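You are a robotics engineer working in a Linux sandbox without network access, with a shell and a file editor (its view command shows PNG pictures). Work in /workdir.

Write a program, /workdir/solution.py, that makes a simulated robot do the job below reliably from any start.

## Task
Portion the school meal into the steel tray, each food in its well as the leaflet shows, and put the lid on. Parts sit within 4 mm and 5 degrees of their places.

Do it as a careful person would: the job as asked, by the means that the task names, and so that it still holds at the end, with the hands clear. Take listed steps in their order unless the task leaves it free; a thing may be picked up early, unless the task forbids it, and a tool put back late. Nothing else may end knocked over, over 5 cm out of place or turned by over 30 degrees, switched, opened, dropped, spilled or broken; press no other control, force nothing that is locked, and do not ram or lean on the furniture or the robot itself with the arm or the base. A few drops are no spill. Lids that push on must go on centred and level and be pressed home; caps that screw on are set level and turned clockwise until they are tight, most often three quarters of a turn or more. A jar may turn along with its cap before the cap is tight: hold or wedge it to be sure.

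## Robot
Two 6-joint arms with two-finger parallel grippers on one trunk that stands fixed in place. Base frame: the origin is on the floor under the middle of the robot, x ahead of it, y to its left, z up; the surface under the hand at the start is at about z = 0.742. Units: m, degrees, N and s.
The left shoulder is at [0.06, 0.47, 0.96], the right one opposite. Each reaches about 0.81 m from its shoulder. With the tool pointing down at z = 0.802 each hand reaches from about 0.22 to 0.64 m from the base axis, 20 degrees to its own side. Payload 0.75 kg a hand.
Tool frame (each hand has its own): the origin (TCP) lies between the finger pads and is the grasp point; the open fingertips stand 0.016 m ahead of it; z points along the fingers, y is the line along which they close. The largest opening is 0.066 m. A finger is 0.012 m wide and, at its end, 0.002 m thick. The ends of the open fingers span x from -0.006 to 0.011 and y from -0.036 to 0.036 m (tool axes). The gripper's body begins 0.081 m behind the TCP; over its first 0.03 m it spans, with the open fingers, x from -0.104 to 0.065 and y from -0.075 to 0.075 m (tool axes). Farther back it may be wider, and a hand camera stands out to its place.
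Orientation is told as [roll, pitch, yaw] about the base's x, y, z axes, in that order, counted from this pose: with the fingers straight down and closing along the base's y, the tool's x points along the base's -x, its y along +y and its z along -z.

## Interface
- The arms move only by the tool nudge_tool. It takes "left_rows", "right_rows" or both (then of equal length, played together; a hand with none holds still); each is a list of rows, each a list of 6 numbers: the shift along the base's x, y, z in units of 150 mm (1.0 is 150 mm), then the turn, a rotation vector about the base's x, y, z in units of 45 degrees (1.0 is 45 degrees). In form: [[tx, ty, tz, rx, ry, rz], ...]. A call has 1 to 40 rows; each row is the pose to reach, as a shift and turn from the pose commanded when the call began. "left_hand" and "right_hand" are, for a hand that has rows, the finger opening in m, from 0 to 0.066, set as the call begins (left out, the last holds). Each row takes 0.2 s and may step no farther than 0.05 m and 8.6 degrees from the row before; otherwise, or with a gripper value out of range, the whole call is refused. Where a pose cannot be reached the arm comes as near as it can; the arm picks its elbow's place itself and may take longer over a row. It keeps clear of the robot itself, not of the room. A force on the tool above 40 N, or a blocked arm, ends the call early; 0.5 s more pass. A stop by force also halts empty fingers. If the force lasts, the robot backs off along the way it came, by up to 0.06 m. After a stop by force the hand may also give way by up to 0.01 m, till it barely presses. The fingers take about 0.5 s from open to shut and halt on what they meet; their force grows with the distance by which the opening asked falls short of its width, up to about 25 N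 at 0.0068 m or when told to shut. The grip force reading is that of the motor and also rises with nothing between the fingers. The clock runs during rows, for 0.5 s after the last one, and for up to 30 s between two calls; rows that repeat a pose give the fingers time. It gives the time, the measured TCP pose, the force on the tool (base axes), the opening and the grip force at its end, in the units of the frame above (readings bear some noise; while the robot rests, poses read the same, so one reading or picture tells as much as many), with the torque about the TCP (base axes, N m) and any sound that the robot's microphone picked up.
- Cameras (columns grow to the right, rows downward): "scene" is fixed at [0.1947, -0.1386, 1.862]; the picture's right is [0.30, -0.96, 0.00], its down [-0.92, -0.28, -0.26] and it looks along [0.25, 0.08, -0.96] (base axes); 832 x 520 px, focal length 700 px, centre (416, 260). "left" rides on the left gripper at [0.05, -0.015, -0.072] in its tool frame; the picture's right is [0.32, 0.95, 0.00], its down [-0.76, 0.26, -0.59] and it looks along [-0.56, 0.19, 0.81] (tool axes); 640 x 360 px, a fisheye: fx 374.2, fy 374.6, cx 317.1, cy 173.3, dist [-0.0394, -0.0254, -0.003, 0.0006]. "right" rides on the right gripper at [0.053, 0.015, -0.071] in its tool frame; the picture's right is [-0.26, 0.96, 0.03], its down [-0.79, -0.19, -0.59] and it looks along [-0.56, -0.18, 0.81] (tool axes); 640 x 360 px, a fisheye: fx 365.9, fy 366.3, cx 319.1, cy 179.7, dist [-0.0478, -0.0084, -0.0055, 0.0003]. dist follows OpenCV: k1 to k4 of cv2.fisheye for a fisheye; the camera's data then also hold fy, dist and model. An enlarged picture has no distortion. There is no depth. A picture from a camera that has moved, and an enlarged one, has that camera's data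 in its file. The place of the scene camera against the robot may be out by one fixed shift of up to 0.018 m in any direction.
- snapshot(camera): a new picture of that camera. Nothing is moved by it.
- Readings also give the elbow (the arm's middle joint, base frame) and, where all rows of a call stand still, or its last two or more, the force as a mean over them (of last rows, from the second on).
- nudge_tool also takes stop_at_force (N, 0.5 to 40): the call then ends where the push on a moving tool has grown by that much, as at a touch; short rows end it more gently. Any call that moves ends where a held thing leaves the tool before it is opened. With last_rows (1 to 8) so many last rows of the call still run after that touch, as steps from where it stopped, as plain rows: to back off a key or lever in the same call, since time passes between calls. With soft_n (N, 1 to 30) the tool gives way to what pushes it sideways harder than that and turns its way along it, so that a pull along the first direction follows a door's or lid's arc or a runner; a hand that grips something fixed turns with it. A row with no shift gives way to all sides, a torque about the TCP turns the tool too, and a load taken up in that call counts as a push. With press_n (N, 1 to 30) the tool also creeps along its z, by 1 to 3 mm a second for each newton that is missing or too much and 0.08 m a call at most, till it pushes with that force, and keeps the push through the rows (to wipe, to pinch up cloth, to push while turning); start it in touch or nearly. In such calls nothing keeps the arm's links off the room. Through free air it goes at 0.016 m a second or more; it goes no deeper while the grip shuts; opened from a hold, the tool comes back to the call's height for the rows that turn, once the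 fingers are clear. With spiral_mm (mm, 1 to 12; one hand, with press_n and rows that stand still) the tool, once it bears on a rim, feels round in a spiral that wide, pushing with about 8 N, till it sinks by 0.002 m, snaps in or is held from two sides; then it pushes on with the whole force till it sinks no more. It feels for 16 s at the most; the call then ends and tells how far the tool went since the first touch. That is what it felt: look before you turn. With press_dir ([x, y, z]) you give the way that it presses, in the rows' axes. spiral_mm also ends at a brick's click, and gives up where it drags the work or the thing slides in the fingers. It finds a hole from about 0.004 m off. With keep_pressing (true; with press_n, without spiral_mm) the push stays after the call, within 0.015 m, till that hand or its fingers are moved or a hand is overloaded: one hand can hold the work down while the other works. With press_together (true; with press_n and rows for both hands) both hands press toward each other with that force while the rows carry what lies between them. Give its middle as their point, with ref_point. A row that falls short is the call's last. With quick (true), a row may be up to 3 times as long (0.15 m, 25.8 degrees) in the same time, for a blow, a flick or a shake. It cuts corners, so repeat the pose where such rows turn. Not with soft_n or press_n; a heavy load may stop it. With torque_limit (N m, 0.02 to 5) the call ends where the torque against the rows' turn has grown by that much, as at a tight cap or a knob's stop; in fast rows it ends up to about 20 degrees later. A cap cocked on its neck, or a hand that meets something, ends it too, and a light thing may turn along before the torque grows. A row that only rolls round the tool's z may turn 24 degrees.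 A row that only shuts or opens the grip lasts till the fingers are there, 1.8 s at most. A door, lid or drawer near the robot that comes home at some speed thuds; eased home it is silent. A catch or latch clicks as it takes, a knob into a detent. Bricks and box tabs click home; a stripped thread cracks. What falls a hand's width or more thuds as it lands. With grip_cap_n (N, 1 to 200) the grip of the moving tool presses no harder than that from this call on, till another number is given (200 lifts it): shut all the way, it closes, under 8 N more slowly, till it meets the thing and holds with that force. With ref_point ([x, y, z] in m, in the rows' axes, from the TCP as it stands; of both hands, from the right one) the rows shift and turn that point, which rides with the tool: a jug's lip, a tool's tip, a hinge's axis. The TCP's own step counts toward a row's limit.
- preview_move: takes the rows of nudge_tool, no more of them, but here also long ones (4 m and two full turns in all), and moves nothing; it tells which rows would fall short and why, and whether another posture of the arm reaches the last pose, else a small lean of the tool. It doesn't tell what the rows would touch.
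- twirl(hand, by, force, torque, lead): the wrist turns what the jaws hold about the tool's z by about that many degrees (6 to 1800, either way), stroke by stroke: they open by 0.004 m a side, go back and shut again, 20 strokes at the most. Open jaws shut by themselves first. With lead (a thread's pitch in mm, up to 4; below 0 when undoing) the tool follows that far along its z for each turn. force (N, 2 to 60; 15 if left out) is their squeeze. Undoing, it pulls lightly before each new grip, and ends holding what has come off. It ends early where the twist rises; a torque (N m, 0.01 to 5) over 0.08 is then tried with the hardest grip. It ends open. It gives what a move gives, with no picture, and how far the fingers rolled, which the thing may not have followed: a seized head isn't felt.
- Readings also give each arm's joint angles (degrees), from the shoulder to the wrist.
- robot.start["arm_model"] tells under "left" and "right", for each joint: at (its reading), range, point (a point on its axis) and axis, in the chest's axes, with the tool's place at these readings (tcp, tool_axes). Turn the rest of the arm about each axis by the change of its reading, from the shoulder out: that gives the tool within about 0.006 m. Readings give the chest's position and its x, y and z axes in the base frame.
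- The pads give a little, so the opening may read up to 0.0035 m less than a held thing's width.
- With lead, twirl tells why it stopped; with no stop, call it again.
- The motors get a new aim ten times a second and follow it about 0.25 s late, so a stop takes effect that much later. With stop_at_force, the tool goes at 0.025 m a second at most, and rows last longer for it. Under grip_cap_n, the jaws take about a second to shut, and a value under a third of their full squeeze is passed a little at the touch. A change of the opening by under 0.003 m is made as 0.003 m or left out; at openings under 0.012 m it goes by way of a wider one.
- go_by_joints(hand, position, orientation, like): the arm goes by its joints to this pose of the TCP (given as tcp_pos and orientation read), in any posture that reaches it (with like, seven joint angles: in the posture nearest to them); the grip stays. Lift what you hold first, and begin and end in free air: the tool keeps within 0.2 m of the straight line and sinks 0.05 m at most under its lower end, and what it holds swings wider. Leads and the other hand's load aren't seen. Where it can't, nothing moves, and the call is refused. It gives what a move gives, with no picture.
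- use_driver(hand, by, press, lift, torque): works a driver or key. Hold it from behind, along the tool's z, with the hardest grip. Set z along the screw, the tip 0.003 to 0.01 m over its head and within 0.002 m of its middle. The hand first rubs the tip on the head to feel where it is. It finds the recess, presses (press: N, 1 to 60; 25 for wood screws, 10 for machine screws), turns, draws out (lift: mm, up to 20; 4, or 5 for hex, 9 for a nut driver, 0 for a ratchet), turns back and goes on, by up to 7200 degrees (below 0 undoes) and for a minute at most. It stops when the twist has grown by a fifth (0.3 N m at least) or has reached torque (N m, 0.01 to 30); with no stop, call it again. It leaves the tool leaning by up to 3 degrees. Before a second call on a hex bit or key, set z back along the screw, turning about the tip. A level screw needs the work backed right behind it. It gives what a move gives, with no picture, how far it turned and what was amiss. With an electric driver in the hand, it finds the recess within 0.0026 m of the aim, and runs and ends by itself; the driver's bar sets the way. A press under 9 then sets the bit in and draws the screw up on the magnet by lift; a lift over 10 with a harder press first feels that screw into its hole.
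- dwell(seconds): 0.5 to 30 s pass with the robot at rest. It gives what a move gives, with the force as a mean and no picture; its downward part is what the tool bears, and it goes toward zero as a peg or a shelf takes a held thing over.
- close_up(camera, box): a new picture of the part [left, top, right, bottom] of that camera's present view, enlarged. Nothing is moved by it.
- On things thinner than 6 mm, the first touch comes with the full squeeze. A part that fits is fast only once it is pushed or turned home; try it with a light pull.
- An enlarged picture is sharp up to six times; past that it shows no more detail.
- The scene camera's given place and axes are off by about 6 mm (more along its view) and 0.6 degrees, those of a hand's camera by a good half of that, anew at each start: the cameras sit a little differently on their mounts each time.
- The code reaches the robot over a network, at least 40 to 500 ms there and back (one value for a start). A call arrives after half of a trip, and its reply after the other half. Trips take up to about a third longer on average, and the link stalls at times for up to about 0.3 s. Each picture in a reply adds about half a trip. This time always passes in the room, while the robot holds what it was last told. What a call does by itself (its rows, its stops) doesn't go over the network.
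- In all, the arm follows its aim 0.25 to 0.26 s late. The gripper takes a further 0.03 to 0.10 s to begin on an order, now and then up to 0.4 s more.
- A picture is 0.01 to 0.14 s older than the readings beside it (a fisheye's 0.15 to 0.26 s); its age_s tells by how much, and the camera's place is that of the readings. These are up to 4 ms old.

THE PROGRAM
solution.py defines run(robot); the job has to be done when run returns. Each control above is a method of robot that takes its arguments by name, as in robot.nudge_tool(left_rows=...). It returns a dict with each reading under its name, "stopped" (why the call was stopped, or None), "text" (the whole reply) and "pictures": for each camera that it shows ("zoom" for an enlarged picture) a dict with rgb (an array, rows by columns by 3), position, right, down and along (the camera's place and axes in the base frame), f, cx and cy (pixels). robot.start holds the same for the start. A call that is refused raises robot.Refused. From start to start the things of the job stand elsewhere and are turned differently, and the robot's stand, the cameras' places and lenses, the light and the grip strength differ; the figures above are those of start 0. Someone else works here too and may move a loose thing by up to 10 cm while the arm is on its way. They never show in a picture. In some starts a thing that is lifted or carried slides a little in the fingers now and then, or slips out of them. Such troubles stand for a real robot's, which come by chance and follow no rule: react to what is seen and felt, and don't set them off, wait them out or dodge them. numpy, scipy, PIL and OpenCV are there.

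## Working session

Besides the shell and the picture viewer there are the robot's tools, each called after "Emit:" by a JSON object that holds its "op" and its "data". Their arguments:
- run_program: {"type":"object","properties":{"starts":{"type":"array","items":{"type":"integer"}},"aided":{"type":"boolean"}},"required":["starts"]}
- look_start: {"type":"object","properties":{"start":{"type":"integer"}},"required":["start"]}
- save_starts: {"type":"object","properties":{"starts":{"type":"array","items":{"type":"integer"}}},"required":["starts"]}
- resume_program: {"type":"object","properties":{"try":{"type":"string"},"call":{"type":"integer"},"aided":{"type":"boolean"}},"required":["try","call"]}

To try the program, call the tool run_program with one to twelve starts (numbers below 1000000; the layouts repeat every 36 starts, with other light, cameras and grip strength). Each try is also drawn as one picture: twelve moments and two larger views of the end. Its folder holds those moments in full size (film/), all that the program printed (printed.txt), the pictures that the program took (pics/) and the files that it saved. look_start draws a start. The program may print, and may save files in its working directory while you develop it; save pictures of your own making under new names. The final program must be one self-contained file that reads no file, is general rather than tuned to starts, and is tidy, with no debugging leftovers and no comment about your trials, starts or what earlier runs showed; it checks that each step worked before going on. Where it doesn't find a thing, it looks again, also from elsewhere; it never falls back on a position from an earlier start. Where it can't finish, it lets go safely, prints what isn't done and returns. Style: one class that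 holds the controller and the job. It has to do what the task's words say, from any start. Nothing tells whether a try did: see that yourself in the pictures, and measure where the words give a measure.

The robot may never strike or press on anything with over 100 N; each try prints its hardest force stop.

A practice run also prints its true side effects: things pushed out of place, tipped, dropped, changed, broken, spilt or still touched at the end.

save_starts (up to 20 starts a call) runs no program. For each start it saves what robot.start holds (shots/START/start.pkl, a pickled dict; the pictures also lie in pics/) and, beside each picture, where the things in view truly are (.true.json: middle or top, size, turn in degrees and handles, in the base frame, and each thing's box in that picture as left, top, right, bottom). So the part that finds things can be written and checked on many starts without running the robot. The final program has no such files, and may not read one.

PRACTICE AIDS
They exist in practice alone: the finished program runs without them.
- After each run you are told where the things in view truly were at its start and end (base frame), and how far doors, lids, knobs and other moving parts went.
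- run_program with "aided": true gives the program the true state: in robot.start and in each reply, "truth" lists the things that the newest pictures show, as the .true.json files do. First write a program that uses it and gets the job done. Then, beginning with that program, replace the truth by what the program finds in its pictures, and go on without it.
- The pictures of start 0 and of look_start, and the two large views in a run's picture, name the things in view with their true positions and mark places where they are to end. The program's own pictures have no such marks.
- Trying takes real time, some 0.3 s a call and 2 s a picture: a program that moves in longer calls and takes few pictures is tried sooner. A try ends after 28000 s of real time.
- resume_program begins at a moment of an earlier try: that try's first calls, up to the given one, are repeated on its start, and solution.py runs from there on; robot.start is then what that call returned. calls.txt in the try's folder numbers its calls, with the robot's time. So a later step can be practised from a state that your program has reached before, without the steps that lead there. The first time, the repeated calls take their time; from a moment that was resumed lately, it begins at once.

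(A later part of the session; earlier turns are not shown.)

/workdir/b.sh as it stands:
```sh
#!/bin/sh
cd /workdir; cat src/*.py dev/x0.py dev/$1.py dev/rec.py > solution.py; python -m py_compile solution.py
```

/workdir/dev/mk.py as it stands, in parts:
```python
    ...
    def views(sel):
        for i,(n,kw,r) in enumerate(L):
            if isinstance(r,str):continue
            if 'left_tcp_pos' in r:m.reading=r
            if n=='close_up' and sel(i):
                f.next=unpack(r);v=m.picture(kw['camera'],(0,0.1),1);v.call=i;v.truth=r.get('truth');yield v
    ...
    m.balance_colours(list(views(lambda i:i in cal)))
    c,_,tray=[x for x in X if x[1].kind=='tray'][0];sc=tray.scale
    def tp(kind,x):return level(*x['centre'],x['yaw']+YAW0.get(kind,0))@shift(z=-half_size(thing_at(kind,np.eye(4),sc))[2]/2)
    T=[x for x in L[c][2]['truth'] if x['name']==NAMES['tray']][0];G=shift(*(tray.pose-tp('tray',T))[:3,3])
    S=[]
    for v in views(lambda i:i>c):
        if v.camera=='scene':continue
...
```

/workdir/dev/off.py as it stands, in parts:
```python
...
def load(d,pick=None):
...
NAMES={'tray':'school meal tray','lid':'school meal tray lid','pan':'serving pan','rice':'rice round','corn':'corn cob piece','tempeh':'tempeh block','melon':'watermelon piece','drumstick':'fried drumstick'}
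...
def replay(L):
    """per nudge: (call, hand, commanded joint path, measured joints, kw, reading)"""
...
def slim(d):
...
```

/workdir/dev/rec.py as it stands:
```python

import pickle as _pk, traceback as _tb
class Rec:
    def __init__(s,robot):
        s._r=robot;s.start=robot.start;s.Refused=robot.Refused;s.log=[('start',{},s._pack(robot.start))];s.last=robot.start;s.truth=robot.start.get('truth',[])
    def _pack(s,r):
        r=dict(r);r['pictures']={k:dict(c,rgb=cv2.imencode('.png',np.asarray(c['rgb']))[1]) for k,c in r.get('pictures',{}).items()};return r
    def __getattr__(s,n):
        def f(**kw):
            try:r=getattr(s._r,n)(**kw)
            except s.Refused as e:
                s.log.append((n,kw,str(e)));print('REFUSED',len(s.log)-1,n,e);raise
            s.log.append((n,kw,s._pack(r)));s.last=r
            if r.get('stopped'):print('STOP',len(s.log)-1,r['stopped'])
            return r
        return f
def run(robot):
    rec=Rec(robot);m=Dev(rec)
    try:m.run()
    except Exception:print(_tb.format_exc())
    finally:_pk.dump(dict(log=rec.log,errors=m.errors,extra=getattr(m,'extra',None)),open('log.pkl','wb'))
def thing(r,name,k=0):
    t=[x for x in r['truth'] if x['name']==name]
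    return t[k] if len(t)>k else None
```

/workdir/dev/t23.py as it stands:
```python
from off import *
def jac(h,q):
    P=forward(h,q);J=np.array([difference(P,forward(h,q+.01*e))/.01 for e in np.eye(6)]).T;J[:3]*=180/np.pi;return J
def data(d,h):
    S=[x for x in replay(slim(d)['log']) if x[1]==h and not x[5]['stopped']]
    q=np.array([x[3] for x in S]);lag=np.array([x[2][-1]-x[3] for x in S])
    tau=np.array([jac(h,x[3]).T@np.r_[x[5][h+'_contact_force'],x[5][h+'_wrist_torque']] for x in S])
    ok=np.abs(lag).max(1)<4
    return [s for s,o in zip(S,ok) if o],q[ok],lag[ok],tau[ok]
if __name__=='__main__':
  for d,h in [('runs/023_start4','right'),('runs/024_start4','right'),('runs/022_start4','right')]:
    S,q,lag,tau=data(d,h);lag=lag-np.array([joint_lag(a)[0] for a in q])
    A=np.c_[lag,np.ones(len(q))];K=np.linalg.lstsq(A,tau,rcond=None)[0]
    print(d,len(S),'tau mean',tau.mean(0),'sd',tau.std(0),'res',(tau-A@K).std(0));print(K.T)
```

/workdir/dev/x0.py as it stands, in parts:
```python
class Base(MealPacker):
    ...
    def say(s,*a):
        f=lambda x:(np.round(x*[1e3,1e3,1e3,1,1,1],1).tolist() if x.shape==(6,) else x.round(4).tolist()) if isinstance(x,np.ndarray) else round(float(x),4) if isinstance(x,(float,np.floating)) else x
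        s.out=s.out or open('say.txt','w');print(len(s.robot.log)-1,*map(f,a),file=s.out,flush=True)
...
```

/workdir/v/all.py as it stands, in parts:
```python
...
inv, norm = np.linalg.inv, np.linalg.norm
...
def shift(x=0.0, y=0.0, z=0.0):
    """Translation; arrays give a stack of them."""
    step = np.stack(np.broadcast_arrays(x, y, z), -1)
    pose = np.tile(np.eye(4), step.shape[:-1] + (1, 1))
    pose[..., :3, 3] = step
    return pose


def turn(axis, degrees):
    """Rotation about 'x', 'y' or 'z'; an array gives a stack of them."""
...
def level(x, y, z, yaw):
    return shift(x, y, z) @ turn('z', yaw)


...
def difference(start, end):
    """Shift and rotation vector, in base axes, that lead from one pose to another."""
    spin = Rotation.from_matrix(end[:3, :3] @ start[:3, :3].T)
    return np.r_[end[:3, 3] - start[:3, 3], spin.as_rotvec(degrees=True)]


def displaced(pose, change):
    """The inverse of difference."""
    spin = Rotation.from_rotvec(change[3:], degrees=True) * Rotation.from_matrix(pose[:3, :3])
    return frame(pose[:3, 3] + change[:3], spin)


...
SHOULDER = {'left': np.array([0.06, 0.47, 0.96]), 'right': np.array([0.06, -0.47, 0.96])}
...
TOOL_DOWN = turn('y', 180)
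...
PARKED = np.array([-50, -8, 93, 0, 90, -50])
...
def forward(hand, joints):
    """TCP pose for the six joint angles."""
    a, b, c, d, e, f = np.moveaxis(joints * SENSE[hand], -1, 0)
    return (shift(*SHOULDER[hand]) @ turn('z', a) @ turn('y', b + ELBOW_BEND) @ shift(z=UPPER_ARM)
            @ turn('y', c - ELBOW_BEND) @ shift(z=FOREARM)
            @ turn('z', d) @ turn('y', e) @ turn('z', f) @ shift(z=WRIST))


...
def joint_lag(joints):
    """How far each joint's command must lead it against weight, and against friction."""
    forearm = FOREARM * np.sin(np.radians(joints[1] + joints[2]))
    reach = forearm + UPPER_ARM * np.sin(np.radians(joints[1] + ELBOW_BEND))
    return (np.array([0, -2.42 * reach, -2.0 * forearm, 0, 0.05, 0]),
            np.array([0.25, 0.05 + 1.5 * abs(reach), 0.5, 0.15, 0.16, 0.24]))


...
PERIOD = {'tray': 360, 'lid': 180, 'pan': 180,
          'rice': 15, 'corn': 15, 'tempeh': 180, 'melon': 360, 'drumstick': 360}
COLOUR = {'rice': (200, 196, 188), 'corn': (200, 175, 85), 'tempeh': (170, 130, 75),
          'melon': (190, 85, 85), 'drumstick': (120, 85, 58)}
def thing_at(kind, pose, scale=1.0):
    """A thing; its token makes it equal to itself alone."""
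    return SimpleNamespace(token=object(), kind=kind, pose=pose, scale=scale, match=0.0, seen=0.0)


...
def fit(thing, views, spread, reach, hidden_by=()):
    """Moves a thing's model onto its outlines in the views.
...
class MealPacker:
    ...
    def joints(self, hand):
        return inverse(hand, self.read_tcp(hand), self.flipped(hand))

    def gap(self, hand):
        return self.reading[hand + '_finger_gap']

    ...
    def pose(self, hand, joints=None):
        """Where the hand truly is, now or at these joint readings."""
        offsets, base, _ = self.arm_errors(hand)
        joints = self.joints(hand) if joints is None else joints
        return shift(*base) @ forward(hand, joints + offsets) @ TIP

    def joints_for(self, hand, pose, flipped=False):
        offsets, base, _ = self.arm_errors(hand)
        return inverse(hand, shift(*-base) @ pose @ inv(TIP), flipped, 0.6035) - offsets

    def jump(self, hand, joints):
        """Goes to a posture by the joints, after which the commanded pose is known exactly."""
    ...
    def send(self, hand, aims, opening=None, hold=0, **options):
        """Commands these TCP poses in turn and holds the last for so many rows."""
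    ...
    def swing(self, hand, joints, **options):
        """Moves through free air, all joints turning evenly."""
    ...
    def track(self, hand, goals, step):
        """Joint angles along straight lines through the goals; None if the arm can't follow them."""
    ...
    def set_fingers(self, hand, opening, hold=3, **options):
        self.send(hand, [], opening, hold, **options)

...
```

```bash
cd /workdir/dev && cat > t24.py <<'E'
from t23 import *
for d,h in [('runs/023_start4','right'),('runs/022_start4','right'),('runs/022_start15','right')]:
    S,q,lag,tau=data(d,h)
    W=np.array([np.r_[x[5][h+'_contact_force'],x[5][h+'_wrist_torque']] for x in S]);print(d,'W sd',W.std(0))
    sag=np.array([joint_lag(a)[0] for a in q]);lag=lag-sag
    # force = pinv(Jv^T) K lag with diagonal K
    for n in (3,6):
        A=np.array([np.linalg.pinv(jac(h,a)[:3,:n].T)*l[:n] for a,l in zip(q,lag)]).reshape(-1,n);y=W[:,:3].ravel()
        k=np.linalg.lstsq(A,y,rcond=None)[0];print(' pos only',n,k,(y-A@k).std())
    A=np.array([(np.linalg.inv(jac(h,a).T)*l)[:3] for a,l in zip(q,lag)]).reshape(-1,6);k=np.linalg.lstsq(A,y,rcond=None)[0];print(' full',k,(y-A@k).std())
    E=np.array([difference(forward(h,a),forward(h,a+l)) for a,l in zip(q,lag)])*[1e3,1e3,1e3,1,1,1]
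    A=np.c_[E,np.ones(len(E))];K=np.linalg.lstsq(A,W,rcond=None)[0];print(' cart',(W-A@K).std(0));print(K.T[:3])
    print(' lag sd',lag.std(0),'mean',lag.mean(0));print(np.corrcoef(lag.T)[[1,2,4]])
E
python t24.py
```

```text
runs/023_start4 W sd [2.3  1.69 2.33 0.05 0.05 0.08]
 pos only 3 [-0.96 -0.99 -0.32] 1.7306103116563887
 pos only 6 [-0.95 -1.66 -1.49 -1.33 -2.02  0.  ] 1.5207158673744277
 full [-0.97 -0.98 -0.94 -3.56  1.77 -0.01] 1.5939150865860472
 cart [1.3  0.98 0.63 0.04 0.04 0.03]
[[-1.04 -0.9   1.33 -0.55  6.58  3.3   0.93]
 [-0.35 -0.67  0.87 -1.41  4.26  2.24  0.68]
 [-0.07 -0.02 -0.05 -2.47  0.64  0.61 -0.44]]
 lag sd [0.25 0.67 0.33 0.12 0.27 0.34] mean [ 0.    0.11  0.06  0.04 -0.12 -0.09]
[[ 0.73  1.    0.49  0.75  0.3   0.19]
 [ 0.38  0.49  1.    0.28 -0.46  0.05]
 [ 0.39  0.3  -0.46  0.44  1.    0.39]]
runs/022_start4 W sd [5.33 4.12 3.32 0.08 0.08 0.08]
 pos only 3 [-0.73 -1.53 -1.18] 2.993469071735834
 pos only 6 [-0.96 -2.18 -4.86 -2.52 -4.09  0.  ] 2.59000376131444
 full [-0.65 -1.18 -0.84  0.52  2.08 -0.12] 2.516715167770434
 cart [2.98 3.01 2.07 0.08 0.08 0.05]
[[-1.35 -0.79  1.09 -2.15  2.24 -0.67  0.71]
 [-0.17 -0.7   0.96  0.34  6.76  1.92  0.12]
 [-0.61 -0.31 -0.45  2.01 -2.08 -1.12 -0.44]]
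 lag sd [0.28 0.75 0.49 0.2  0.28 0.32] mean [-0.01  0.19 -0.03  0.05 -0.06 -0.03]
[[ 0.21  1.   -0.21 -0.03  0.16 -0.07]
 [-0.07 -0.21  1.    0.09 -0.52  0.04]
 [ 0.02  0.16 -0.52 -0.12  1.   -0.05]]
runs/022_start15 W sd [6.79 4.76 3.4  0.07 0.1  0.06]
 pos only 3 [-0.56 -1.52 -0.57] 4.00974617612173
 pos only 6 [-0.65 -2.32 -4.42 -0.28 -4.87  0.  ] 3.3659433401351055
 full [-0.58 -1.05 -0.74 -0.57  2.47 -0.12] 3.2963727955646394
 cart [3.96 3.33 1.88 0.07 0.09 0.05]
[[-1.35 -0.94  1.48 -4.37  4.4  -0.96  0.88]
 [-0.25 -0.7   1.09 -1.89  6.5   1.33  0.39]
 [-0.56 -0.24 -0.31  1.19 -1.   -1.22 -0.38]]
 lag sd [0.28 0.85 0.69 0.18 0.37 0.29] mean [-0.    0.16 -0.02  0.02 -0.02 -0.01]
[[ 0.12  1.   -0.33  0.04  0.27  0.02]
 [-0.08 -0.33  1.    0.01 -0.72 -0.02]
 [ 0.03  0.27 -0.72  0.01  1.    0.03]]
```

```bash
cd /workdir/dev && cat > t25.py <<'E'
from t23 import *
for d,h in [('runs/022_start4','right'),('runs/022_start15','right'),('runs/022_start11','right'),('runs/022_start11','left')]:
    S=[x for x in replay(slim(d)['log']) if x[1]==h];A=[];Y=[]
    for a,b in zip(S,S[1:]):
        dq=b[3]-a[3];lag=b[2][-1]-b[3]-joint_lag(b[3])[0]
        if b[5]['stopped'] or np.abs(lag).max()>2.5 or np.abs(dq).max()>25 or np.abs(dq[[1,2]]).min()<.5 or b[5][h+'_finger_gap']<.05:continue
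        A.append(np.r_[np.clip(dq/.3,-1,1)[[0,1,2,4]],1]);Y.append(lag)
    A,Y=np.array(A),np.array(Y);K=np.linalg.lstsq(A,Y,rcond=None)[0];print(d,h,len(A),'res',(Y-A@K).std(0));print(K.T[[0,1,2,4]])
E
python t25.py
```

```text
runs/022_start4 right 78 res [0.2  0.37 0.3  0.15 0.26 0.29]
[[ 0.33  0.    0.06  0.02 -0.04]
 [ 0.12  0.6   0.02 -0.1   0.07]
 [-0.14  0.06  0.37  0.08 -0.07]
 [ 0.11 -0.08 -0.11 -0.09 -0.  ]]
runs/022_start15 right 193 res [0.19 0.37 0.52 0.16 0.37 0.25]
[[ 0.23  0.    0.   -0.01  0.04]
 [ 0.08  0.73  0.16  0.05  0.09]
 [-0.01  0.1   0.26 -0.08 -0.08]
 [ 0.03 -0.11  0.06  0.09 -0.03]]
runs/022_start11 right 57 res [0.2  0.34 0.56 0.12 0.4  0.23]
[[ 0.3   0.03  0.01 -0.02 -0.03]
 [-0.34  0.78 -0.02 -0.03  0.1 ]
 [ 0.12 -0.01  0.26 -0.08 -0.  ]
 [ 0.08 -0.11  0.08  0.1  -0.07]]
runs/022_start11 left 39 res [0.22 0.31 0.46 0.11 0.4  0.27]
[[ 0.24 -0.05 -0.06 -0.05  0.  ]
 [-0.12  0.58 -0.09  0.07  0.22]
 [-0.41  0.31  0.38 -0.03 -0.12]
 [ 0.04 -0.11  0.01  0.19 -0.  ]]
```

```bash
cd /workdir/dev && cat > t26.py <<'E'
from t23 import *
np.set_printoptions(precision=1)
d='runs/022_start4';S=replay(slim(d)['log']);n=0
for k,b in enumerate(S):
    h=b[1]
    if b[4].get(h+'_hand')==0 and n<7:
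        n+=1;ref=forward(h,S[k-1][3]);print(h,b[3])
        for x in S[k-4:k+1]:print('  ',x[0],len(x[2]),'cmd',difference(ref,forward(h,x[2][-1]))[:3]*1e3,'got',difference(ref,forward(h,x[3]))[:3]*1e3,'lag',np.round(x[2][-1]-x[3]-joint_lag(x[3])[0],2).tolist())
E
python t26.py
```

```text
right [64.2 60.  44.6 -1.7 69.5  1.4]
   97 5 cmd [4.5 3.9 9.2] got [-0.4 -0.8 -2.1] lag [-0.27, 0.94, -0.61, 0.16, 0.14, -0.42]
   98 3 cmd [ 6.2  5.2 14.6] got [0.9 1.5 2.4] lag [-0.25, 0.58, -0.05, -0.17, -0.13, -0.2]
   99 3 cmd [ 3.5  7.  25.6] got [ 1.7 -1.4  0.3] lag [0.15, -0.65, -0.11, 0.17, 0.17, 0.21]
   100 3 cmd [ 0.5  7.  11.6] got [0. 0. 0.] lag [0.28, 0.99, -0.77, -0.1, 0.26, 0.21]
   101 7 cmd [ 0.5  7.  11.6] got [ 0.4  0.1 -0. ] lag [0.24, 0.68, -0.13, 0.12, -0.27, 0.01]
right [61.  62.4 44.  -3.2 49.8  1.3]
   124 3 cmd [ 9.1  8.1 30.1] got [0.7 0.6 0.4] lag [-0.32, -0.39, -0.77, 0.05, 0.07, 0.42]
   125 3 cmd [ 8.8  9.4 39.5] got [0.9 1.2 5.3] lag [-0.3, -1.01, -0.26, 0.17, -0.3, 0.12]
   126 3 cmd [ 5.9  3.9 19.7] got [0.3 1.2 3.4] lag [-0.31, 0.11, 0.46, 0.02, -0.3, -0.43]
   127 3 cmd [ 5.5  1.5 10.2] got [0. 0. 0.] lag [-0.29, 0.98, -0.35, -0.25, 0.44, -0.53]
   128 7 cmd [ 5.5  1.5 10.2] got [ 0.  -0.8 -2.8] lag [-0.27, 0.6, -0.03, -0.2, 0.12, 0.02]
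left [ 48.7  17.3 128.5  -2.5  32.9   4.4]
   146 40 cmd [122.3 119.2  82.4] got [121.9 119.9  80.6] lag [0.25, 0.47, 0.61, -0.4, -0.31, 0.63]
   147 19 cmd [ 2.  -2.6 47.8] got [ 0.3  0.4 40.9] lag [0.19, -0.4, 0.32, -0.16, -0.06, 0.2]
   149 4 cmd [ 3.   0.5 30.5] got [ 1.3  0.5 29.5] lag [-0.27, 0.66, 0.25, 0.12, -0.01, -0.33]
   150 5 cmd [ 1.6 -0.2  1.5] got [0. 0. 0.] lag [-0.26, 0.61, 0.13, 0.2, 0.2, -0.18]
   151 7 cmd [ 1.6 -0.2  1.5] got [-1.5  0.9 -1.4] lag [-0.29, 0.37, 0.12, -0.02, -0.05, -0.21]
right [65.5 61.8 41.4 -1.5 71.   0.1]
   173 5 cmd [5.3 1.  7. ] got [ 0.4 -1.  -1.8] lag [-0.33, 0.68, 0.41, -0.05, -0.29, -0.32]
   174 3 cmd [ 8.5 10.4 33.3] got [1.7 1.3 2.6] lag [-0.31, -0.82, -0.62, 0.29, 0.08, -0.05]
   175 3 cmd [ 4.6  5.  12.4] got [0.6 0.7 2.7] lag [-0.25, 1.12, -0.62, 0.23, 0.16, 0.11]
   176 3 cmd [ 5.7  4.6 11.6] got [0. 0. 0.] lag [-0.35, 0.94, -0.6, 0.13, 0.02, -0.03]
   177 7 cmd [ 5.7  4.6 11.6] got [ 0.2 -0.3 -1.1] lag [-0.32, 0.79, -0.51, 0.14, -0.02, -0.1]
left [ 53.8  26.3 111.5  -3.1  41.2  -6.3]
   200 40 cmd [128.5 137.6  84.7] got [127.6 139.1  81.5] lag [0.2, 0.52, 0.5, -0.2, -0.26, 0.32]
   201 17 cmd [ 3.4 -5.4 48.3] got [ 2.6 -1.1 37.2] lag [0.3, -0.68, 0.51, -0.08, -0.17, 0.46]
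   203 4 cmd [-0.4 -2.8 27.9] got [-0.8 -0.1 24.6] lag [0.27, 0.61, 0.16, -0.23, 0.09, 0.36]
   204 5 cmd [ 0.1 -2.7  2.3] got [0. 0. 0.] lag [0.22, 0.71, 0.22, -0.01, -0.1, 0.25]
   205 7 cmd [ 0.1 -2.7  2.3] got [-1.3  1.7 -1.9] lag [0.17, 0.5, 0.1, 0.11, -0.27, -0.07]
right [ 62.1  62.4  40.7   4.9  76.1 100. ]
   223 4 cmd [-0.7  4.2 49.7] got [-1.5 -1.4 38.1] lag [0.15, 0.99, -0.75, 0.1, 0.3, 0.37]
   225 4 cmd [ 6.3  4.1 38.2] got [ 0.1  0.4 27.4] lag [-0.36, 0.77, -0.15, 0.01, -0.41, 0.05]
   226 3 cmd [ 5.8  4.1 51.8] got [ 0.2  0.2 26.9] lag [-0.41, -1.15, 0.96, 0.35, -0.44, -0.39]
   227 5 cmd [4.  0.4 6.1] got [0. 0. 0.] lag [-0.41, 0.84, 0.58, 0.3, -0.15, -0.46]
   228 7 cmd [4.  0.4 6.1] got [-2.  -3.  -4.8] lag [-0.39, 0.63, 0.07, 0.12, -0.32, -0.33]
left [ 33.3  36.   93.1  -2.7  49.4 -86.9]
   252 5 cmd [3.5 0.1 4.1] got [ 1.1 -0.1 -0. ] lag [-0.16, 0.68, 0.31, -0.04, 0.09, -0.17]
   253 3 cmd [ 1.2 -1.   3.9] got [-1.4  1.6 -2.2] lag [0.13, 0.47, 0.22, -0.13, -0.02, 0.22]
   254 3 cmd [ 8.9 -8.2 19.4] got [ 1.  -0.5  0.2] lag [0.24, -0.84, -0.3, 0.04, -0.02, 0.19]
   255 3 cmd [ 3.6 -3.4 11.8] got [0. 0. 0.] lag [0.08, -0.3, 0.4, 0.08, -0.07, -0.19]
   256 7 cmd [ 3.6 -3.4 11.8] got [ 0.1 -0.1 -0.2] lag [0.12, -0.3, 0.33, -0.04, 0.09, -0.08]
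```

```bash
cd /workdir
cat > dev/x6.py <<'E'

class Dev(Base):
    def gl(s,hand,goal,F,neutral,step=0.012):
        path=s.track(hand,[goal],step);side=np.zeros(6);aims=[]
        for before,j in zip(path,path[1:]):
            side=np.clip(side+(j-before)/0.1,-1,1);sag,fr=joint_lag(j);aims.append(j+sag+s.bias[hand]+side*fr*F)
        if neutral:aims+=[aims[-1]]*(neutral-1)+[j+sag+s.bias[hand]]
        s.send(hand,forward(hand,np.array(aims)),hold=1 if neutral else 2)
    def run(s):
        np.set_printoptions(precision=2,suppress=True,linewidth=170)
        h='right';rng=np.random.default_rng(1)
        s.jump('left',s.joints('left'));s.swing('left',PARKED);s.jump(h,s.joints(h))
        goals=[shift(*SHOULDER[h])@turn('z',rng.uniform(20,50))@level(rng.uniform(.36,.57),0,-.1,rng.uniform(-40,40))@TOOL_DOWN for _ in range(14)]
        F=np.array([1,1,.65,.6,.4,.8])
        for name,f,neutral in [('old',1,0),('n1',F,1),('n2',F,2),('n3',F*.8,3)]:
            R=[];Q=[]
            for g in goals:
                s.swing(h,s.joints_for(h,shift(z=.04)@g),hold=1,opening=.05);E=[]
                err=lambda:difference(g,s.pose(h))[:3]*1e3
                q0=s.joints(h);s.gl(h,g,f,neutral);E.append(err());qg=s.joints_for(h,g);Q.append((s.joints(h)-qg)*np.sign(qg-q0))
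                for _ in range(2):
                    p=s.pose(h);a=p[:3,2]*.2157;d=-err()/1e3;d[2]=0
                    s.gl(h,displaced(p,np.r_[d,np.degrees(np.cross(a,d))/(a@a)]),f,min(neutral,1));E.append(err())
                s.set_fingers(h,.04,hold=3,grip_cap_n=5);E.append(err());R.append(E)
            R=np.array(R);s.say(name,'lat',str(np.sqrt((R[...,:2]**2).sum(2).mean(0))),'z',str(R[...,2].mean(0)),str(R[...,2].std(0)));s.say('   over',str(np.mean(Q,0)),str(np.std(Q,0)))
E
./b.sh x6
```

```text
(no output)
```

Emit:
{"op": "run_program", "data": {"starts": [4,15], "aided": true}}

```text
start 4: the program ran to its end; ended at 443 s after 283 calls; force stops 0; side effects: none; picture: runs/025_start4/film.png
truly, at the start (base frame, m): school meal tray middle [0.499, -0.202, 0.768], turned 16.0 degrees; rice round middle [0.392, 0.105, 0.769], turned 165.0 degrees; rice round middle [0.274, 0.242, 0.769], turned -49.0 degrees; rice round middle [0.326, 0.064, 0.769], turned 67.0 degrees; tempeh block middle [0.348, 0.233, 0.759], turned -116.0 degrees; tempeh block middle [0.388, 0.176, 0.759], turned 103.0 degrees; fried drumstick middle [0.46, 0.241, 0.765], turned 61.0 degrees; corn cob piece middle [0.299, 0.165, 0.768], turned -46.0 degrees; watermelon piece middle [0.501, 0.174, 0.762], turned -109.0 degrees; school meal tray lid middle [0.579, -0.515, 0.801], turned -57.0 degrees; serving pan middle [0.387, 0.176, 0.758], turned -73.0 degrees; serving glove box middle [0.703, 0.345, 0.852], turned 46.0 degrees; leaflet middle [0.748, -0.061, 0.889], turned -76.0 degrees
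truly, at the end (base frame, m): school meal tray middle [0.499, -0.202, 0.768], turned 16.0 degrees; rice round middle [0.392, 0.105, 0.769], turned 165.0 degrees; rice round middle [0.274, 0.242, 0.769], turned -49.0 degrees; rice round middle [0.326, 0.064, 0.769], turned 67.0 degrees; tempeh block middle [0.348, 0.233, 0.759], turned -116.0 degrees; tempeh block middle [0.388, 0.176, 0.759], turned 103.0 degrees; fried drumstick middle [0.46, 0.241, 0.765], turned 61.0 degrees; corn cob piece middle [0.299, 0.165, 0.768], turned -46.0 degrees; watermelon piece middle [0.501, 0.174, 0.762], turned -109.0 degrees; school meal tray lid middle [0.579, -0.515, 0.801], turned -57.0 degrees; lid stand middle [0.586, -0.502, 0.773], turned -86.0 degrees; leaflet middle [0.748, -0.061, 0.889], turned -76.0 degrees

start 15: the program ran to its end; ended at 423 s after 283 calls; force stops 0; side effects: none; picture: runs/025_start15/film.png
truly, at the start (base frame, m): school meal tray middle [0.578, -0.147, 0.768], turned 148.0 degrees; rice round middle [0.528, 0.197, 0.768], turned -156.0 degrees; rice round middle [0.393, 0.185, 0.768], turned -161.0 degrees; rice round middle [0.373, 0.26, 0.768], turned -40.0 degrees; tempeh block middle [0.451, 0.311, 0.757], turned 152.0 degrees; tempeh block middle [0.468, 0.248, 0.757], turned 20.0 degrees; fried drumstick middle [0.588, 0.243, 0.764], turned 21.0 degrees; corn cob piece middle [0.447, 0.121, 0.767], turned 22.0 degrees; watermelon piece middle [0.532, 0.321, 0.761], turned 1.0 degrees; school meal tray lid middle [0.571, -0.427, 0.802], turned -62.0 degrees; serving pan middle [0.488, 0.245, 0.755], turned -52.0 degrees
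truly, at the end (base frame, m): school meal tray middle [0.578, -0.147, 0.768], turned 148.0 degrees; rice round middle [0.528, 0.197, 0.768], turned -156.0 degrees; rice round middle [0.393, 0.185, 0.768], turned -161.0 degrees; rice round middle [0.373, 0.26, 0.768], turned -40.0 degrees; tempeh block middle [0.451, 0.311, 0.757], turned 152.0 degrees; tempeh block middle [0.468, 0.248, 0.757], turned 20.0 degrees; fried drumstick middle [0.588, 0.243, 0.764], turned 21.0 degrees; corn cob piece middle [0.447, 0.121, 0.767], turned 22.0 degrees; watermelon piece middle [0.532, 0.321, 0.761], turned 1.0 degrees; school meal tray lid middle [0.571, -0.427, 0.802], turned -62.0 degrees; lid stand middle [0.571, -0.443, 0.772], turned -80.0 degrees
```

```bash
cd /workdir && cat runs/025_start*/say.txt
```

```text
73 old lat [1.61 0.78 0.61 0.93] z [-1.35 -1.6  -1.8  -1.79] [0.86 1.01 1.24 1.25]
73    over [-0.11 -0.01  0.31  0.    0.24 -0.1 ] [0.1  0.16 0.29 0.08 0.3  0.15]
143 n1 lat [2.09 0.98 0.93 0.89] z [2.82 2.79 2.78 2.79] [1.09 1.02 1.01 1.08]
143    over [-0.11 -0.26 -0.15 -0.02 -0.02 -0.1 ] [0.14 0.18 0.25 0.09 0.27 0.14]
213 n2 lat [1.44 0.72 0.69 0.94] z [-0.03 -0.07  0.   -0.04] [0.9  0.94 0.91 0.89]
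213    over [-0.06  0.03 -0.04  0.02 -0.02 -0.08] [0.12 0.26 0.35 0.1  0.25 0.13]
283 n3 lat [1.56 0.87 0.87 0.69] z [1.75 1.65 1.62 1.6 ] [0.8  0.93 0.94 0.99]
283    over [-0.09 -0.23  0.02  0.01 -0.   -0.05] [0.11 0.17 0.21 0.09 0.18 0.15]
73 old lat [0.92 1.02 0.82 1.16] z [-0.75 -0.8  -0.76 -0.64] [0.67 0.69 0.84 0.91]
73    over [-0.07  0.05  0.07  0.02  0.06 -0.14] [0.07 0.2  0.27 0.09 0.28 0.14]
143 n1 lat [2.5  0.84 0.89 0.74] z [3.19 3.43 3.45 3.86] [0.52 0.65 0.68 0.89]
143    over [-0.1  -0.07 -0.56 -0.02 -0.3  -0.15] [0.07 0.07 0.13 0.11 0.23 0.13]
213 n2 lat [1.38 0.84 0.69 0.69] z [0.46 0.57 0.7  0.8 ] [0.49 0.45 0.67 0.7 ]
213    over [-0.03  0.15 -0.36 -0.02 -0.18 -0.13] [0.05 0.14 0.22 0.07 0.22 0.15]
283 n3 lat [1.64 0.86 0.76 0.83] z [1.6  1.86 1.86 2.19] [0.61 1.04 1.12 1.77]
283    over [-0.11 -0.   -0.33  0.01 -0.29 -0.13] [0.07 0.13 0.2  0.09 0.2  0.11]
```

```bash
cd /workdir
cd dev && python - <<'E'
s=open('mk.py').read()
s=s.replace("c,_,tray=[x for x in X if x[1].kind=='tray'][0];sc=tray.scale\n","""c,_,tray=[x for x in X if x[1].kind=='tray'][0]
    V=list(views(lambda i:i in cal or c-9<i<=c))
    for k in range(2):tray=fit(tray,V,(.003,.003,.005,0,0,1,.02),.005)
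    sc=tray.scale;print(tray.pose[2,3],sc);del V
""")
open('mk.py','w').write(s)
E
for r in 022_start4 022_start15 022_start11; do python mk.py runs/$r 2>&1 | tail -3; done
cat > bench.py <<'E'
from off import *
def samples(pat='*'):
    S=[]
    for f in sorted(glob.glob('v/bench_%s.pkl'%pat)):
        for s in pickle.load(open(f,'rb')):S.append(SimpleNamespace(**s))
    return S
def view_of(s):
    raw=cv2.imdecode(s.raw,1)
    return SimpleNamespace(rgb=(raw*s.gain).astype(np.float32),mask=cv2.imdecode(s.mask,0),pose=s.pose,focal=s.focal,centre=s.centre,hand_pose=s.hand_pose)
def thing_of(s):return thing_at(s.thing['kind'],s.thing['pose'],s.thing['scale'])
def errs(t,seen):
    e=difference(np.eye(4),inv(t.pose)@seen.pose)*[1e3,1e3,1e3,1,1,1]
    if PERIOD[t.kind]==15:e[:3]=(seen.pose-t.pose)[:3,3]*1e3;e[5]=0
    return e
def evaluate(S,f,sig=2,kinds=COLOUR,wheres=('tray_far','tray_near','tray_held')):
    out={}
    for kind in kinds:
        for w in wheres:
            rng=np.random.default_rng(0);R=[]
            for s in S:
                if s.thing['kind']!=kind or s.where!=w:continue
                t=thing_of(s);g=thing_at(kind,t.pose@level(*rng.normal(0,sig/1e3,2),0,rng.normal(0,sig)),t.scale)
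                seen=f(g,view_of(s));s.seen=seen;s.err=errs(t,seen)
                if seen.seen>.5:R.append(np.r_[s.err,seen.match])
            if R:
                R=np.array(R);d=norm(R[:,:2],axis=1)
                print('%-9s %-13s n%3d'%(kind,w,len(R)),'med',np.median(R[:,[0,1,2,5]],0),'d50/90/max',np.percentile(d,[50,90,100]).round(1),'yaw90 %.1f'%np.percentile(np.abs(R[:,5]),90),'m',np.percentile(R[:,6],[10,50]))
def old(g,v,reach=.006):return fit(g,[v],np.multiply((.003,.003,.0005,0,0,4,0),[1,1,1,1,1,PERIOD[g.kind]>15,1]),reach)
if __name__=='__main__':evaluate(samples(),old,wheres=('tray_far','tray_near','tray_held','pan_near'))
E
python bench.py
```

```text
0.7392595078004037 1.000850526062893
runs/022_start4 641 246 [-3.32  2.25 -5.47]
0.7404048070530559 1.03830824288215
runs/022_start15 1559 310 [ 3.39 -1.71 -3.45]
0.7422995301733475 0.9917266060850485
runs/022_start11 628 146 [ 4.08  1.05 -2.64]
rice      tray_far      n 24 med [-0.79 -0.84  0.01  0.  ] d50/90/max [1.5 3.8 6.3] yaw90 0.0 m [0.2  0.45]
rice      tray_near     n 13 med [-1.58 -1.29  0.03  0.  ] d50/90/max [2.  3.7 3.9] yaw90 0.0 m [0.31 0.43]
rice      tray_held     n 23 med [-0.84 -1.55 -0.11  0.  ] d50/90/max [1.8 4.  4. ] yaw90 0.0 m [0.28 0.38]
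rice      pan_near      n 18 med [0.47 0.16 0.14 0.  ] d50/90/max [2.  3.5 7. ] yaw90 0.0 m [0.4  0.72]
corn      tray_far      n 27 med [ 0.36 -0.57 -0.08  0.  ] d50/90/max [ 1.1  2.6 10.9] yaw90 0.0 m [0.61 0.74]
corn      tray_near     n 21 med [-0.24 -0.33 -0.08  0.  ] d50/90/max [1.2 1.8 4.8] yaw90 0.0 m [0.68 0.72]
corn      tray_held     n 11 med [-0.55 -0.33 -0.36  0.  ] d50/90/max [2.7 7.2 8.3] yaw90 0.0 m [0.46 0.59]
corn      pan_near      n 10 med [ 0.2  -1.76  0.18  0.  ] d50/90/max [1.9 3.9 6.5] yaw90 0.0 m [0.73 0.87]
tempeh    tray_far      n 18 med [ 0.52 -0.16 -0.16  0.41] d50/90/max [0.8 3.1 4.2] yaw90 1.8 m [0.07 0.94]
tempeh    tray_near     n 12 med [ 0.16 -0.69 -0.07 -0.12] d50/90/max [2.3 4.2 5.1] yaw90 1.1 m [0.69 0.84]
tempeh    tray_held     n  4 med [ 3.48 -1.38 -0.01  2.71] d50/90/max [4.2 4.9 5. ] yaw90 3.5 m [0.69 0.74]
tempeh    pan_near      n 16 med [-0.11  0.61  0.21  0.33] d50/90/max [2.1 4.  5.7] yaw90 1.4 m [0.62 0.81]
melon     tray_far      n 17 med [ 3.6  -0.69 -0.09  0.54] d50/90/max [3.8 4.7 5.4] yaw90 1.5 m [0.49 0.6 ]
melon     tray_near     n 20 med [-0.6  -1.07 -0.12  0.85] d50/90/max [2.5 5.2 5.4] yaw90 1.2 m [0.56 0.69]
melon     tray_held     n 20 med [ 4.5  -1.64  0.01  0.75] d50/90/max [5.2 6.9 9. ] yaw90 2.3 m [0.41 0.55]
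melon     pan_near      n  7 med [-0.03 -0.12  0.64 -0.4 ] d50/90/max [1.5 3.8 5. ] yaw90 0.7 m [0.72 0.97]
drumstick tray_far      n 19 med [-1.02  1.05 -0.    0.55] d50/90/max [3.3 4.7 5.2] yaw90 4.1 m [0.44 0.52]
drumstick tray_near     n 26 med [-0.63  1.54 -0.01 -1.44] d50/90/max [3.6 5.5 6.2] yaw90 4.1 m [0.58 0.66]
drumstick tray_held     n 30 med [-0.1   0.82 -0.01 -0.33] d50/90/max [3.4 6.3 8.7] yaw90 4.1 m [0.52 0.64]
drumstick pan_near      n  8 med [ 1.06  0.83  0.07 -0.29] d50/90/max [2.  2.6 2.6] yaw90 1.3 m [0.79 0.8 ]
```

```bash
cd /workdir/dev && python - <<'E'
s=open('mk.py').read()
s=s.replace("V=list(views(lambda i:i in cal or c-9<i<=c))","V=[v for v in views(lambda i:c-9<i<=c+60) if v.camera=='right']")
s=s.replace("    S=[]\n","""    c2,_,pan=[x for x in X if x[1].kind=='pan'][0];P=np.array([x for x in L[c2][2]['truth'] if x['name']==NAMES['pan']][0]['centre'])
    V=[v for v in views(lambda i:c2-9<i<=c2) if v.camera=='left'];pan.pose[2,3]=tray.pose[2,3];pan=fit(pan,V,(.003,.003,0,0,0,1,.02),.005)
    a,b=pan.pose[:2,3]-tray.pose[:2,3],P[:2]-T['centre'][:2];yaw=np.degrees(np.arctan2(*a[::-1])-np.arctan2(*b[::-1]));print('yaw',yaw,norm(a)-norm(b))
    G=shift(*tray.pose[:3,3])@turn('z',yaw)@shift(*-tray.pose[:3,3])@G
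    S=[]
""")
s=s.replace("c,_,tray=[x for x in X if x[1].kind=='tray'][0]","c,_,tray=[x for x in X if x[1].kind=='tray' and x[2].seen>1.9 and x[0]<min(y[0] for y in X if y[1].kind in COLOUR)][-1]")
open('mk.py','w').write(s)
E
for r in 022_start4 022_start15 022_start11; do python mk.py runs/$r 2>&1 | tail -3; done; python bench.py
```

```text
    c2,_,pan=[x for x in X if x[1].kind=='pan'][0];P=np.array([x for x in L[c2][2]['truth'] if x['name']==NAMES['pan']][0]['centre'])
                                                              ~~~~~~~~~~~~~~~~~~~~~~~~~~~~~~~~~~~~~~~~~~~~~~~~~~~~~~~~~^^^
IndexError: list index out of range
    c2,_,pan=[x for x in X if x[1].kind=='pan'][0];P=np.array([x for x in L[c2][2]['truth'] if x['name']==NAMES['pan']][0]['centre'])
                                                              ~~~~~~~~~~~~~~~~~~~~~~~~~~~~~~~~~~~~~~~~~~~~~~~~~~~~~~~~~^^^
IndexError: list index out of range
    c2,_,pan=[x for x in X if x[1].kind=='pan'][0];P=np.array([x for x in L[c2][2]['truth'] if x['name']==NAMES['pan']][0]['centre'])
                                                              ~~~~~~~~~~~~~~~~~~~~~~~~~~~~~~~~~~~~~~~~~~~~~~~~~~~~~~~~~^^^
IndexError: list index out of range
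rice      tray_far      n 24 med [-0.79 -0.84  0.01  0.  ] d50/90/max [1.5 3.8 6.3] yaw90 0.0 m [0.2  0.45]
rice      tray_near     n 13 med [-1.58 -1.29  0.03  0.  ] d50/90/max [2.  3.7 3.9] yaw90 0.0 m [0.31 0.43]
rice      tray_held     n 23 med [-0.84 -1.55 -0.11  0.  ] d50/90/max [1.8 4.  4. ] yaw90 0.0 m [0.28 0.38]
rice      pan_near      n 18 med [0.47 0.16 0.14 0.  ] d50/90/max [2.  3.5 7. ] yaw90 0.0 m [0.4  0.72]
corn      tray_far      n 27 med [ 0.36 -0.57 -0.08  0.  ] d50/90/max [ 1.1  2.6 10.9] yaw90 0.0 m [0.61 0.74]
corn      tray_near     n 21 med [-0.24 -0.33 -0.08  0.  ] d50/90/max [1.2 1.8 4.8] yaw90 0.0 m [0.68 0.72]
corn      tray_held     n 11 med [-0.55 -0.33 -0.36  0.  ] d50/90/max [2.7 7.2 8.3] yaw90 0.0 m [0.46 0.59]
corn      pan_near      n 10 med [ 0.2  -1.76  0.18  0.  ] d50/90/max [1.9 3.9 6.5] yaw90 0.0 m [0.73 0.87]
tempeh    tray_far      n 18 med [ 0.52 -0.16 -0.16  0.41] d50/90/max [0.8 3.1 4.2] yaw90 1.8 m [0.07 0.94]
tempeh    tray_near     n 12 med [ 0.16 -0.69 -0.07 -0.12] d50/90/max [2.3 4.2 5.1] yaw90 1.1 m [0.69 0.84]
tempeh    tray_held     n  4 med [ 3.48 -1.38 -0.01  2.71] d50/90/max [4.2 4.9 5. ] yaw90 3.5 m [0.69 0.74]
tempeh    pan_near      n 16 med [-0.11  0.61  0.21  0.33] d50/90/max [2.1 4.  5.7] yaw90 1.4 m [0.62 0.81]
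melon     tray_far      n 17 med [ 3.6  -0.69 -0.09  0.54] d50/90/max [3.8 4.7 5.4] yaw90 1.5 m [0.49 0.6 ]
melon     tray_near     n 20 med [-0.6  -1.07 -0.12  0.85] d50/90/max [2.5 5.2 5.4] yaw90 1.2 m [0.56 0.69]
melon     tray_held     n 20 med [ 4.5  -1.64  0.01  0.75] d50/90/max [5.2 6.9 9. ] yaw90 2.3 m [0.41 0.55]
melon     pan_near      n  7 med [-0.03 -0.12  0.64 -0.4 ] d50/90/max [1.5 3.8 5. ] yaw90 0.7 m [0.72 0.97]
drumstick tray_far      n 19 med [-1.02  1.05 -0.    0.55] d50/90/max [3.3 4.7 5.2] yaw90 4.1 m [0.44 0.52]
drumstick tray_near     n 26 med [-0.63  1.54 -0.01 -1.44] d50/90/max [3.6 5.5 6.2] yaw90 4.1 m [0.58 0.66]
drumstick tray_held     n 30 med [-0.1   0.82 -0.01 -0.33] d50/90/max [3.4 6.3 8.7] yaw90 4.1 m [0.52 0.64]
drumstick pan_near      n  8 med [ 1.06  0.83  0.07 -0.29] d50/90/max [2.  2.6 2.6] yaw90 1.3 m [0.79 0.8 ]
```

```bash
cd /workdir/dev && sed -i "s/P=np.array(\[x for x in L\[c2\]\[2\]\['truth'\] if x\['name'\]==NAMES\['pan'\]\]\[0\]\['centre'\])/P=np.array(truths(L,NAMES['pan'])[0]['centre'])/" mk.py; for r in 022_start4 022_start15 022_start11; do python mk.py runs/$r 2>&1 | tail -3; done; python bench.py | grep -v held
```

```text
0.7389045336935801 1.003639466888534
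yaw 0.14080492494148583 -0.0004291226350108257
runs/022_start4 640 246 [-3.83  1.01 -5.76]
0.7392937846756061 1.0329323249496305
yaw 0.16368645524305594 0.0023496828010785564
runs/022_start15 1542 308 [ 2.34 -3.85 -4.69]
0.7396811573185417 0.9935165960124215
yaw 0.30655637413742687 0.0007224876976349437
runs/022_start11 631 148 [ 2.16 -3.46 -5.22]
rice      tray_far      n 27 med [0.18 0.05 0.03 0.  ] d50/90/max [0.6 3.4 8.5] yaw90 0.0 m [0.21 0.39]
rice      tray_near     n 19 med [ 0.2  -0.14  0.1   0.  ] d50/90/max [0.8 1.4 1.7] yaw90 0.0 m [0.33 0.39]
rice      pan_near      n 18 med [1.53 1.05 0.29 0.  ] d50/90/max [2.5 4.4 6. ] yaw90 0.0 m [0.32 0.72]
corn      tray_far      n 28 med [ 0.53 -0.12 -0.04  0.  ] d50/90/max [1.2 4.9 6.9] yaw90 0.0 m [0.46 0.75]
corn      tray_near     n 21 med [0.38 0.04 0.03 0.  ] d50/90/max [1.  1.9 2.3] yaw90 0.0 m [0.67 0.73]
corn      pan_near      n 10 med [ 1.06 -0.18  0.21  0.  ] d50/90/max [1.8 3.4 4.8] yaw90 0.0 m [0.63 0.86]
tempeh    tray_far      n 19 med [-0.15  0.62 -0.07  0.54] d50/90/max [0.9 2.6 4.1] yaw90 1.4 m [0.56 0.97]
tempeh    tray_near     n 12 med [-0.06  0.12 -0.05  0.51] d50/90/max [1.1 3.7 4.7] yaw90 2.4 m [0.79 0.88]
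tempeh    pan_near      n 16 med [0.89 0.83 0.26 0.61] d50/90/max [2.2 6.5 7.6] yaw90 1.8 m [0.52 0.79]
melon     tray_far      n 19 med [ 0.51 -0.14 -0.03  0.46] d50/90/max [3.1 4.3 5.8] yaw90 1.4 m [0.44 0.58]
melon     tray_near     n 20 med [-0.15 -0.31  0.    0.72] d50/90/max [2.3 5.1 6.8] yaw90 1.3 m [0.56 0.68]
melon     pan_near      n  7 med [ 0.09 -0.01  0.84 -0.25] d50/90/max [1.  3.1 3.3] yaw90 1.4 m [0.75 0.97]
drumstick tray_far      n 23 med [-1.11  1.23 -0.    0.11] d50/90/max [3.  4.7 9.5] yaw90 6.1 m [0.43 0.54]
drumstick tray_near     n 25 med [ 0.64  1.13  0.02 -1.8 ] d50/90/max [2.1 4.1 4.7] yaw90 3.6 m [0.49 0.65]
drumstick pan_near      n  8 med [ 0.77  0.3   0.08 -1.02] d50/90/max [1.5 5.3 6.1] yaw90 2.9 m [0.71 0.81]
```

```bash
cd /workdir/dev && cat > t27.py <<'E'
from bench import *
S=samples();R={}
for s in S:
    if s.where.startswith('pan') or 'air' in s.where:
        t=thing_of(s);v=view_of(s);seen=t
        for k in range(2):seen=fit(seen,[v],(.003,.003,.003 if 'far' not in s.where else 0,0,0,3*(PERIOD[t.kind]>15),0),.006)
        if seen.match>.6 and seen.seen>.6:R.setdefault((s.run,s.camera,s.where),[]).append((seen.pose-t.pose)[:3,3]*1e3)
for k in sorted(R):
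    if len(R[k])>3:print(*k,len(R[k]),np.median(R[k],0),np.std(R[k],0))
E
python t27.py
```

```text
022_start11 left pan_far 19 [ 2.74 -0.98  0.  ] [2.24 1.6  0.  ]
022_start11 left pan_near 5 [1.45 0.64 9.01] [1.09 0.93 2.03]
022_start11 right pan_far 9 [2.31 4.1  0.  ] [0.65 1.98 0.  ]
022_start11 right tray_air_held 15 [-0.06  0.73 -0.52] [0.81 0.69 0.74]
022_start15 left pan_air_held 10 [0.25 2.26 6.8 ] [0.81 0.82 0.88]
022_start15 left pan_far 7 [-0.46  2.26  0.  ] [1.16 0.74 0.  ]
022_start15 left pan_held 13 [-0.3   2.13  5.93] [1.   0.82 2.11]
022_start15 left pan_near 15 [-0.06  2.35  8.49] [1.01 0.75 3.42]
022_start15 right pan_far 18 [0.1  8.09 0.  ] [2.73 5.25 0.  ]
022_start15 right pan_held 8 [0.1  0.82 0.99] [0.41 0.65 1.91]
022_start15 right pan_near 8 [-0.22  0.61  2.43] [0.66 0.64 1.25]
022_start15 right tray_air_held 35 [-0.27 -0.75  0.74] [0.85 0.81 1.19]
022_start4 left pan_air_held 12 [ 0.76 -0.64  0.79] [0.65 0.5  0.38]
022_start4 left pan_far 11 [ 0.14 -0.4   0.  ] [0.58 1.03 0.  ]
022_start4 left pan_held 13 [-0.03 -0.81  1.24] [0.6  0.61 0.72]
022_start4 left pan_near 13 [ 0.46 -0.08  1.57] [1.11 1.26 1.45]
022_start4 right pan_far 20 [0.47 1.04 0.  ] [0.82 1.52 0.  ]
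022_start4 right pan_held 10 [0.45 0.84 1.42] [0.46 0.69 0.79]
022_start4 right pan_near 11 [0.35 0.33 1.34] [0.59 0.63 1.19]
022_start4 right tray_air_held 21 [0.21 1.08 0.24] [0.91 0.73 0.48]
```

```bash
cd /workdir
cat dev/fit1.py; cd dev; python - <<'E'
from off import *
L=slim('runs/022_start11')['log']
e=[x for x in L if x[0]=='close_up'][6];print(e[2]['truth'][0]);print({k:v for k,v in e[2]['pictures']['zoom'].items()})
print(L[0][2]['arm_model']['left'])
print([x[2].get('chest axes') for x in L[:40:8]],[x[2].get('chest position') for x in L[:40:8]])
E
```

```text
import sys;sys.path.insert(0,'dev')
from lib import *
from scipy.optimize import least_squares
np.set_printoptions(precision=2,suppress=True,linewidth=150)
def frames(h,q):
    m=-1 if h=='left' else 1
    a,b,_,c,d,e,f=np.radians(q);a,d,f=a*m,d*m,f*m
    S=shoulder(h);R1=Rz(a);el=S+R1@Ry(b+A1)@[0,0,L1]
    R=R1@Ry(b+c-np.pi/2);w=el+R@[L2,0,0];R5=R@Rx(d);Rt=R5@Ry(e)@Rx(f)@T0
    return [S,S,el,el,w,w],[np.array([0,0,m]),R1[:,1],R1[:,1],R[:,0]*m,R5[:,1],Rt[:,2]*m],el,w,Rt
def grav(h,q):
    P,A,el,w,Rt=frames(h,q);S=P[0]
    ms=[(1,(S+el)/2,1.2),(2,(el+w)/2,1.0),(5,w+Rt[:,2]*0.08,0.8)]
    return np.array([sum(np.cross(c-P[j],[0,0,-9.8*m])@A[j] for k,c,m in ms if k>=j) for j in range(6)])
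for s in(28,22,4,11):
    D=pickle.load(open(f'runs/010_start{s}/data.pkl','rb'));D=[d for d in D if d[6]>0.03]
    Q=np.array([ik('left',d[1],ori2R(d[2])) for d in D]);C=np.array([d[3] for d in D])
    G=np.array([grav('left',q) for q in Q])
    loc=np.array([ori2R(d[2]).T@(np.array(d[3])-d[1]) for d in D])*1000
    print(s,len(D),'raw loc mean',loc.mean(0),'sd',loc.std(0))
    def res(x,mode):
        out=[]
        for q,c,g in zip(Q,C,G):
            dq=x[3:9]+(x[9:15]*g if mode>0 else 0)+(x[15:21]*np.tanh(g/0.03) if mode>1 else 0)
            p,R=fk('left',q+np.insert(dq,2,0));out.append((p+R@x[:3]/1000+x[21:24]/1000*(mode>2)-c)*1000)
        return np.r_[np.ravel(out),x[3:]*0.1]
    for mode in range(4):
        r=least_squares(res,np.zeros(24),args=(mode,));e=r.fun[:len(D)*3].reshape(-1,3)
        print('  ',mode,'rms',e.std(0),'t',r.x[:3],'off',r.x[3:9],'k',r.x[9:15] if mode else '','bl',r.x[15:21] if mode>1 else '',r.x[21:] if mode>2 else '')
    if s in(4,11):print(loc[::4].T.round(0))
{'name': 'school meal tray', 'centre': [0.421, -0.13, 0.768], 'size': [0.207, 0.284, 0.045], 'yaw': 14.0, 'tilt': 0, 'foot_top_z': [0.745, 0.79]}
{'position': array([0.4 , 0.2 , 1.25]), 'right': array([-0.46,  0.76, -0.46]), 'down': array([0.8 , 0.58, 0.16]), 'along': array([ 0.38, -0.3 , -0.87]), 'f': 273.7, 'cx': 319.4, 'cy': 396.6, 'age_s': 0.216, 'rgb': None}
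{'at': [11.65, 1.3, 0.0, 96.22, 0.11, 83.73, 11.48], 'range': [[-175.0, 175.0], [-104.0, 70.0], [0.0, 0.0], [2.0, 178.0], [-175.0, 175.0], [-105.0, 126.0], [-175.0, 175.0]], 'point': [[0.06, 0.47, -0.0481], [0.06, 0.47, 0.0], [0.06, 0.47, 0.0], [0.125, 0.4566, 0.2986], [0.3192, 0.4166, 0.2724], [0.4163, 0.3966, 0.2593], [0.414, 0.3968, 0.1546]], 'axis': [[0.0, 0.0, -1.0], [0.2019, 0.9794, 0.0], [0.0, 0.0, 0.0], [0.2019, 0.9794, 0.0], [-0.971, 0.2001, 0.1309], [0.2016, 0.9795, -0.0019], [0.0218, -0.0026, 0.9998]], 'slides': [False, False, False, False, False, False, False], 'tcp': [0.412, 0.3971, 0.0596], 'tool_axes': [[-0.9998, 0.0019, 0.021], [0.0019, 1.0, 0.0026], [-0.021, 0.0026, -0.9998]]}
[[[1.0, -0.0005, 0.0], [0.0005, 1.0, 0.0], [0.0, 0.0, 1.0]], None, None, None, [[1.0, 0.0, 0.0], [0.0, 1.0, 0.0], [0.0, 0.0, 1.0]]] [[0.0001, -0.0, 0.96], None, None, None, [0.0001, -0.0, 0.96]]
```

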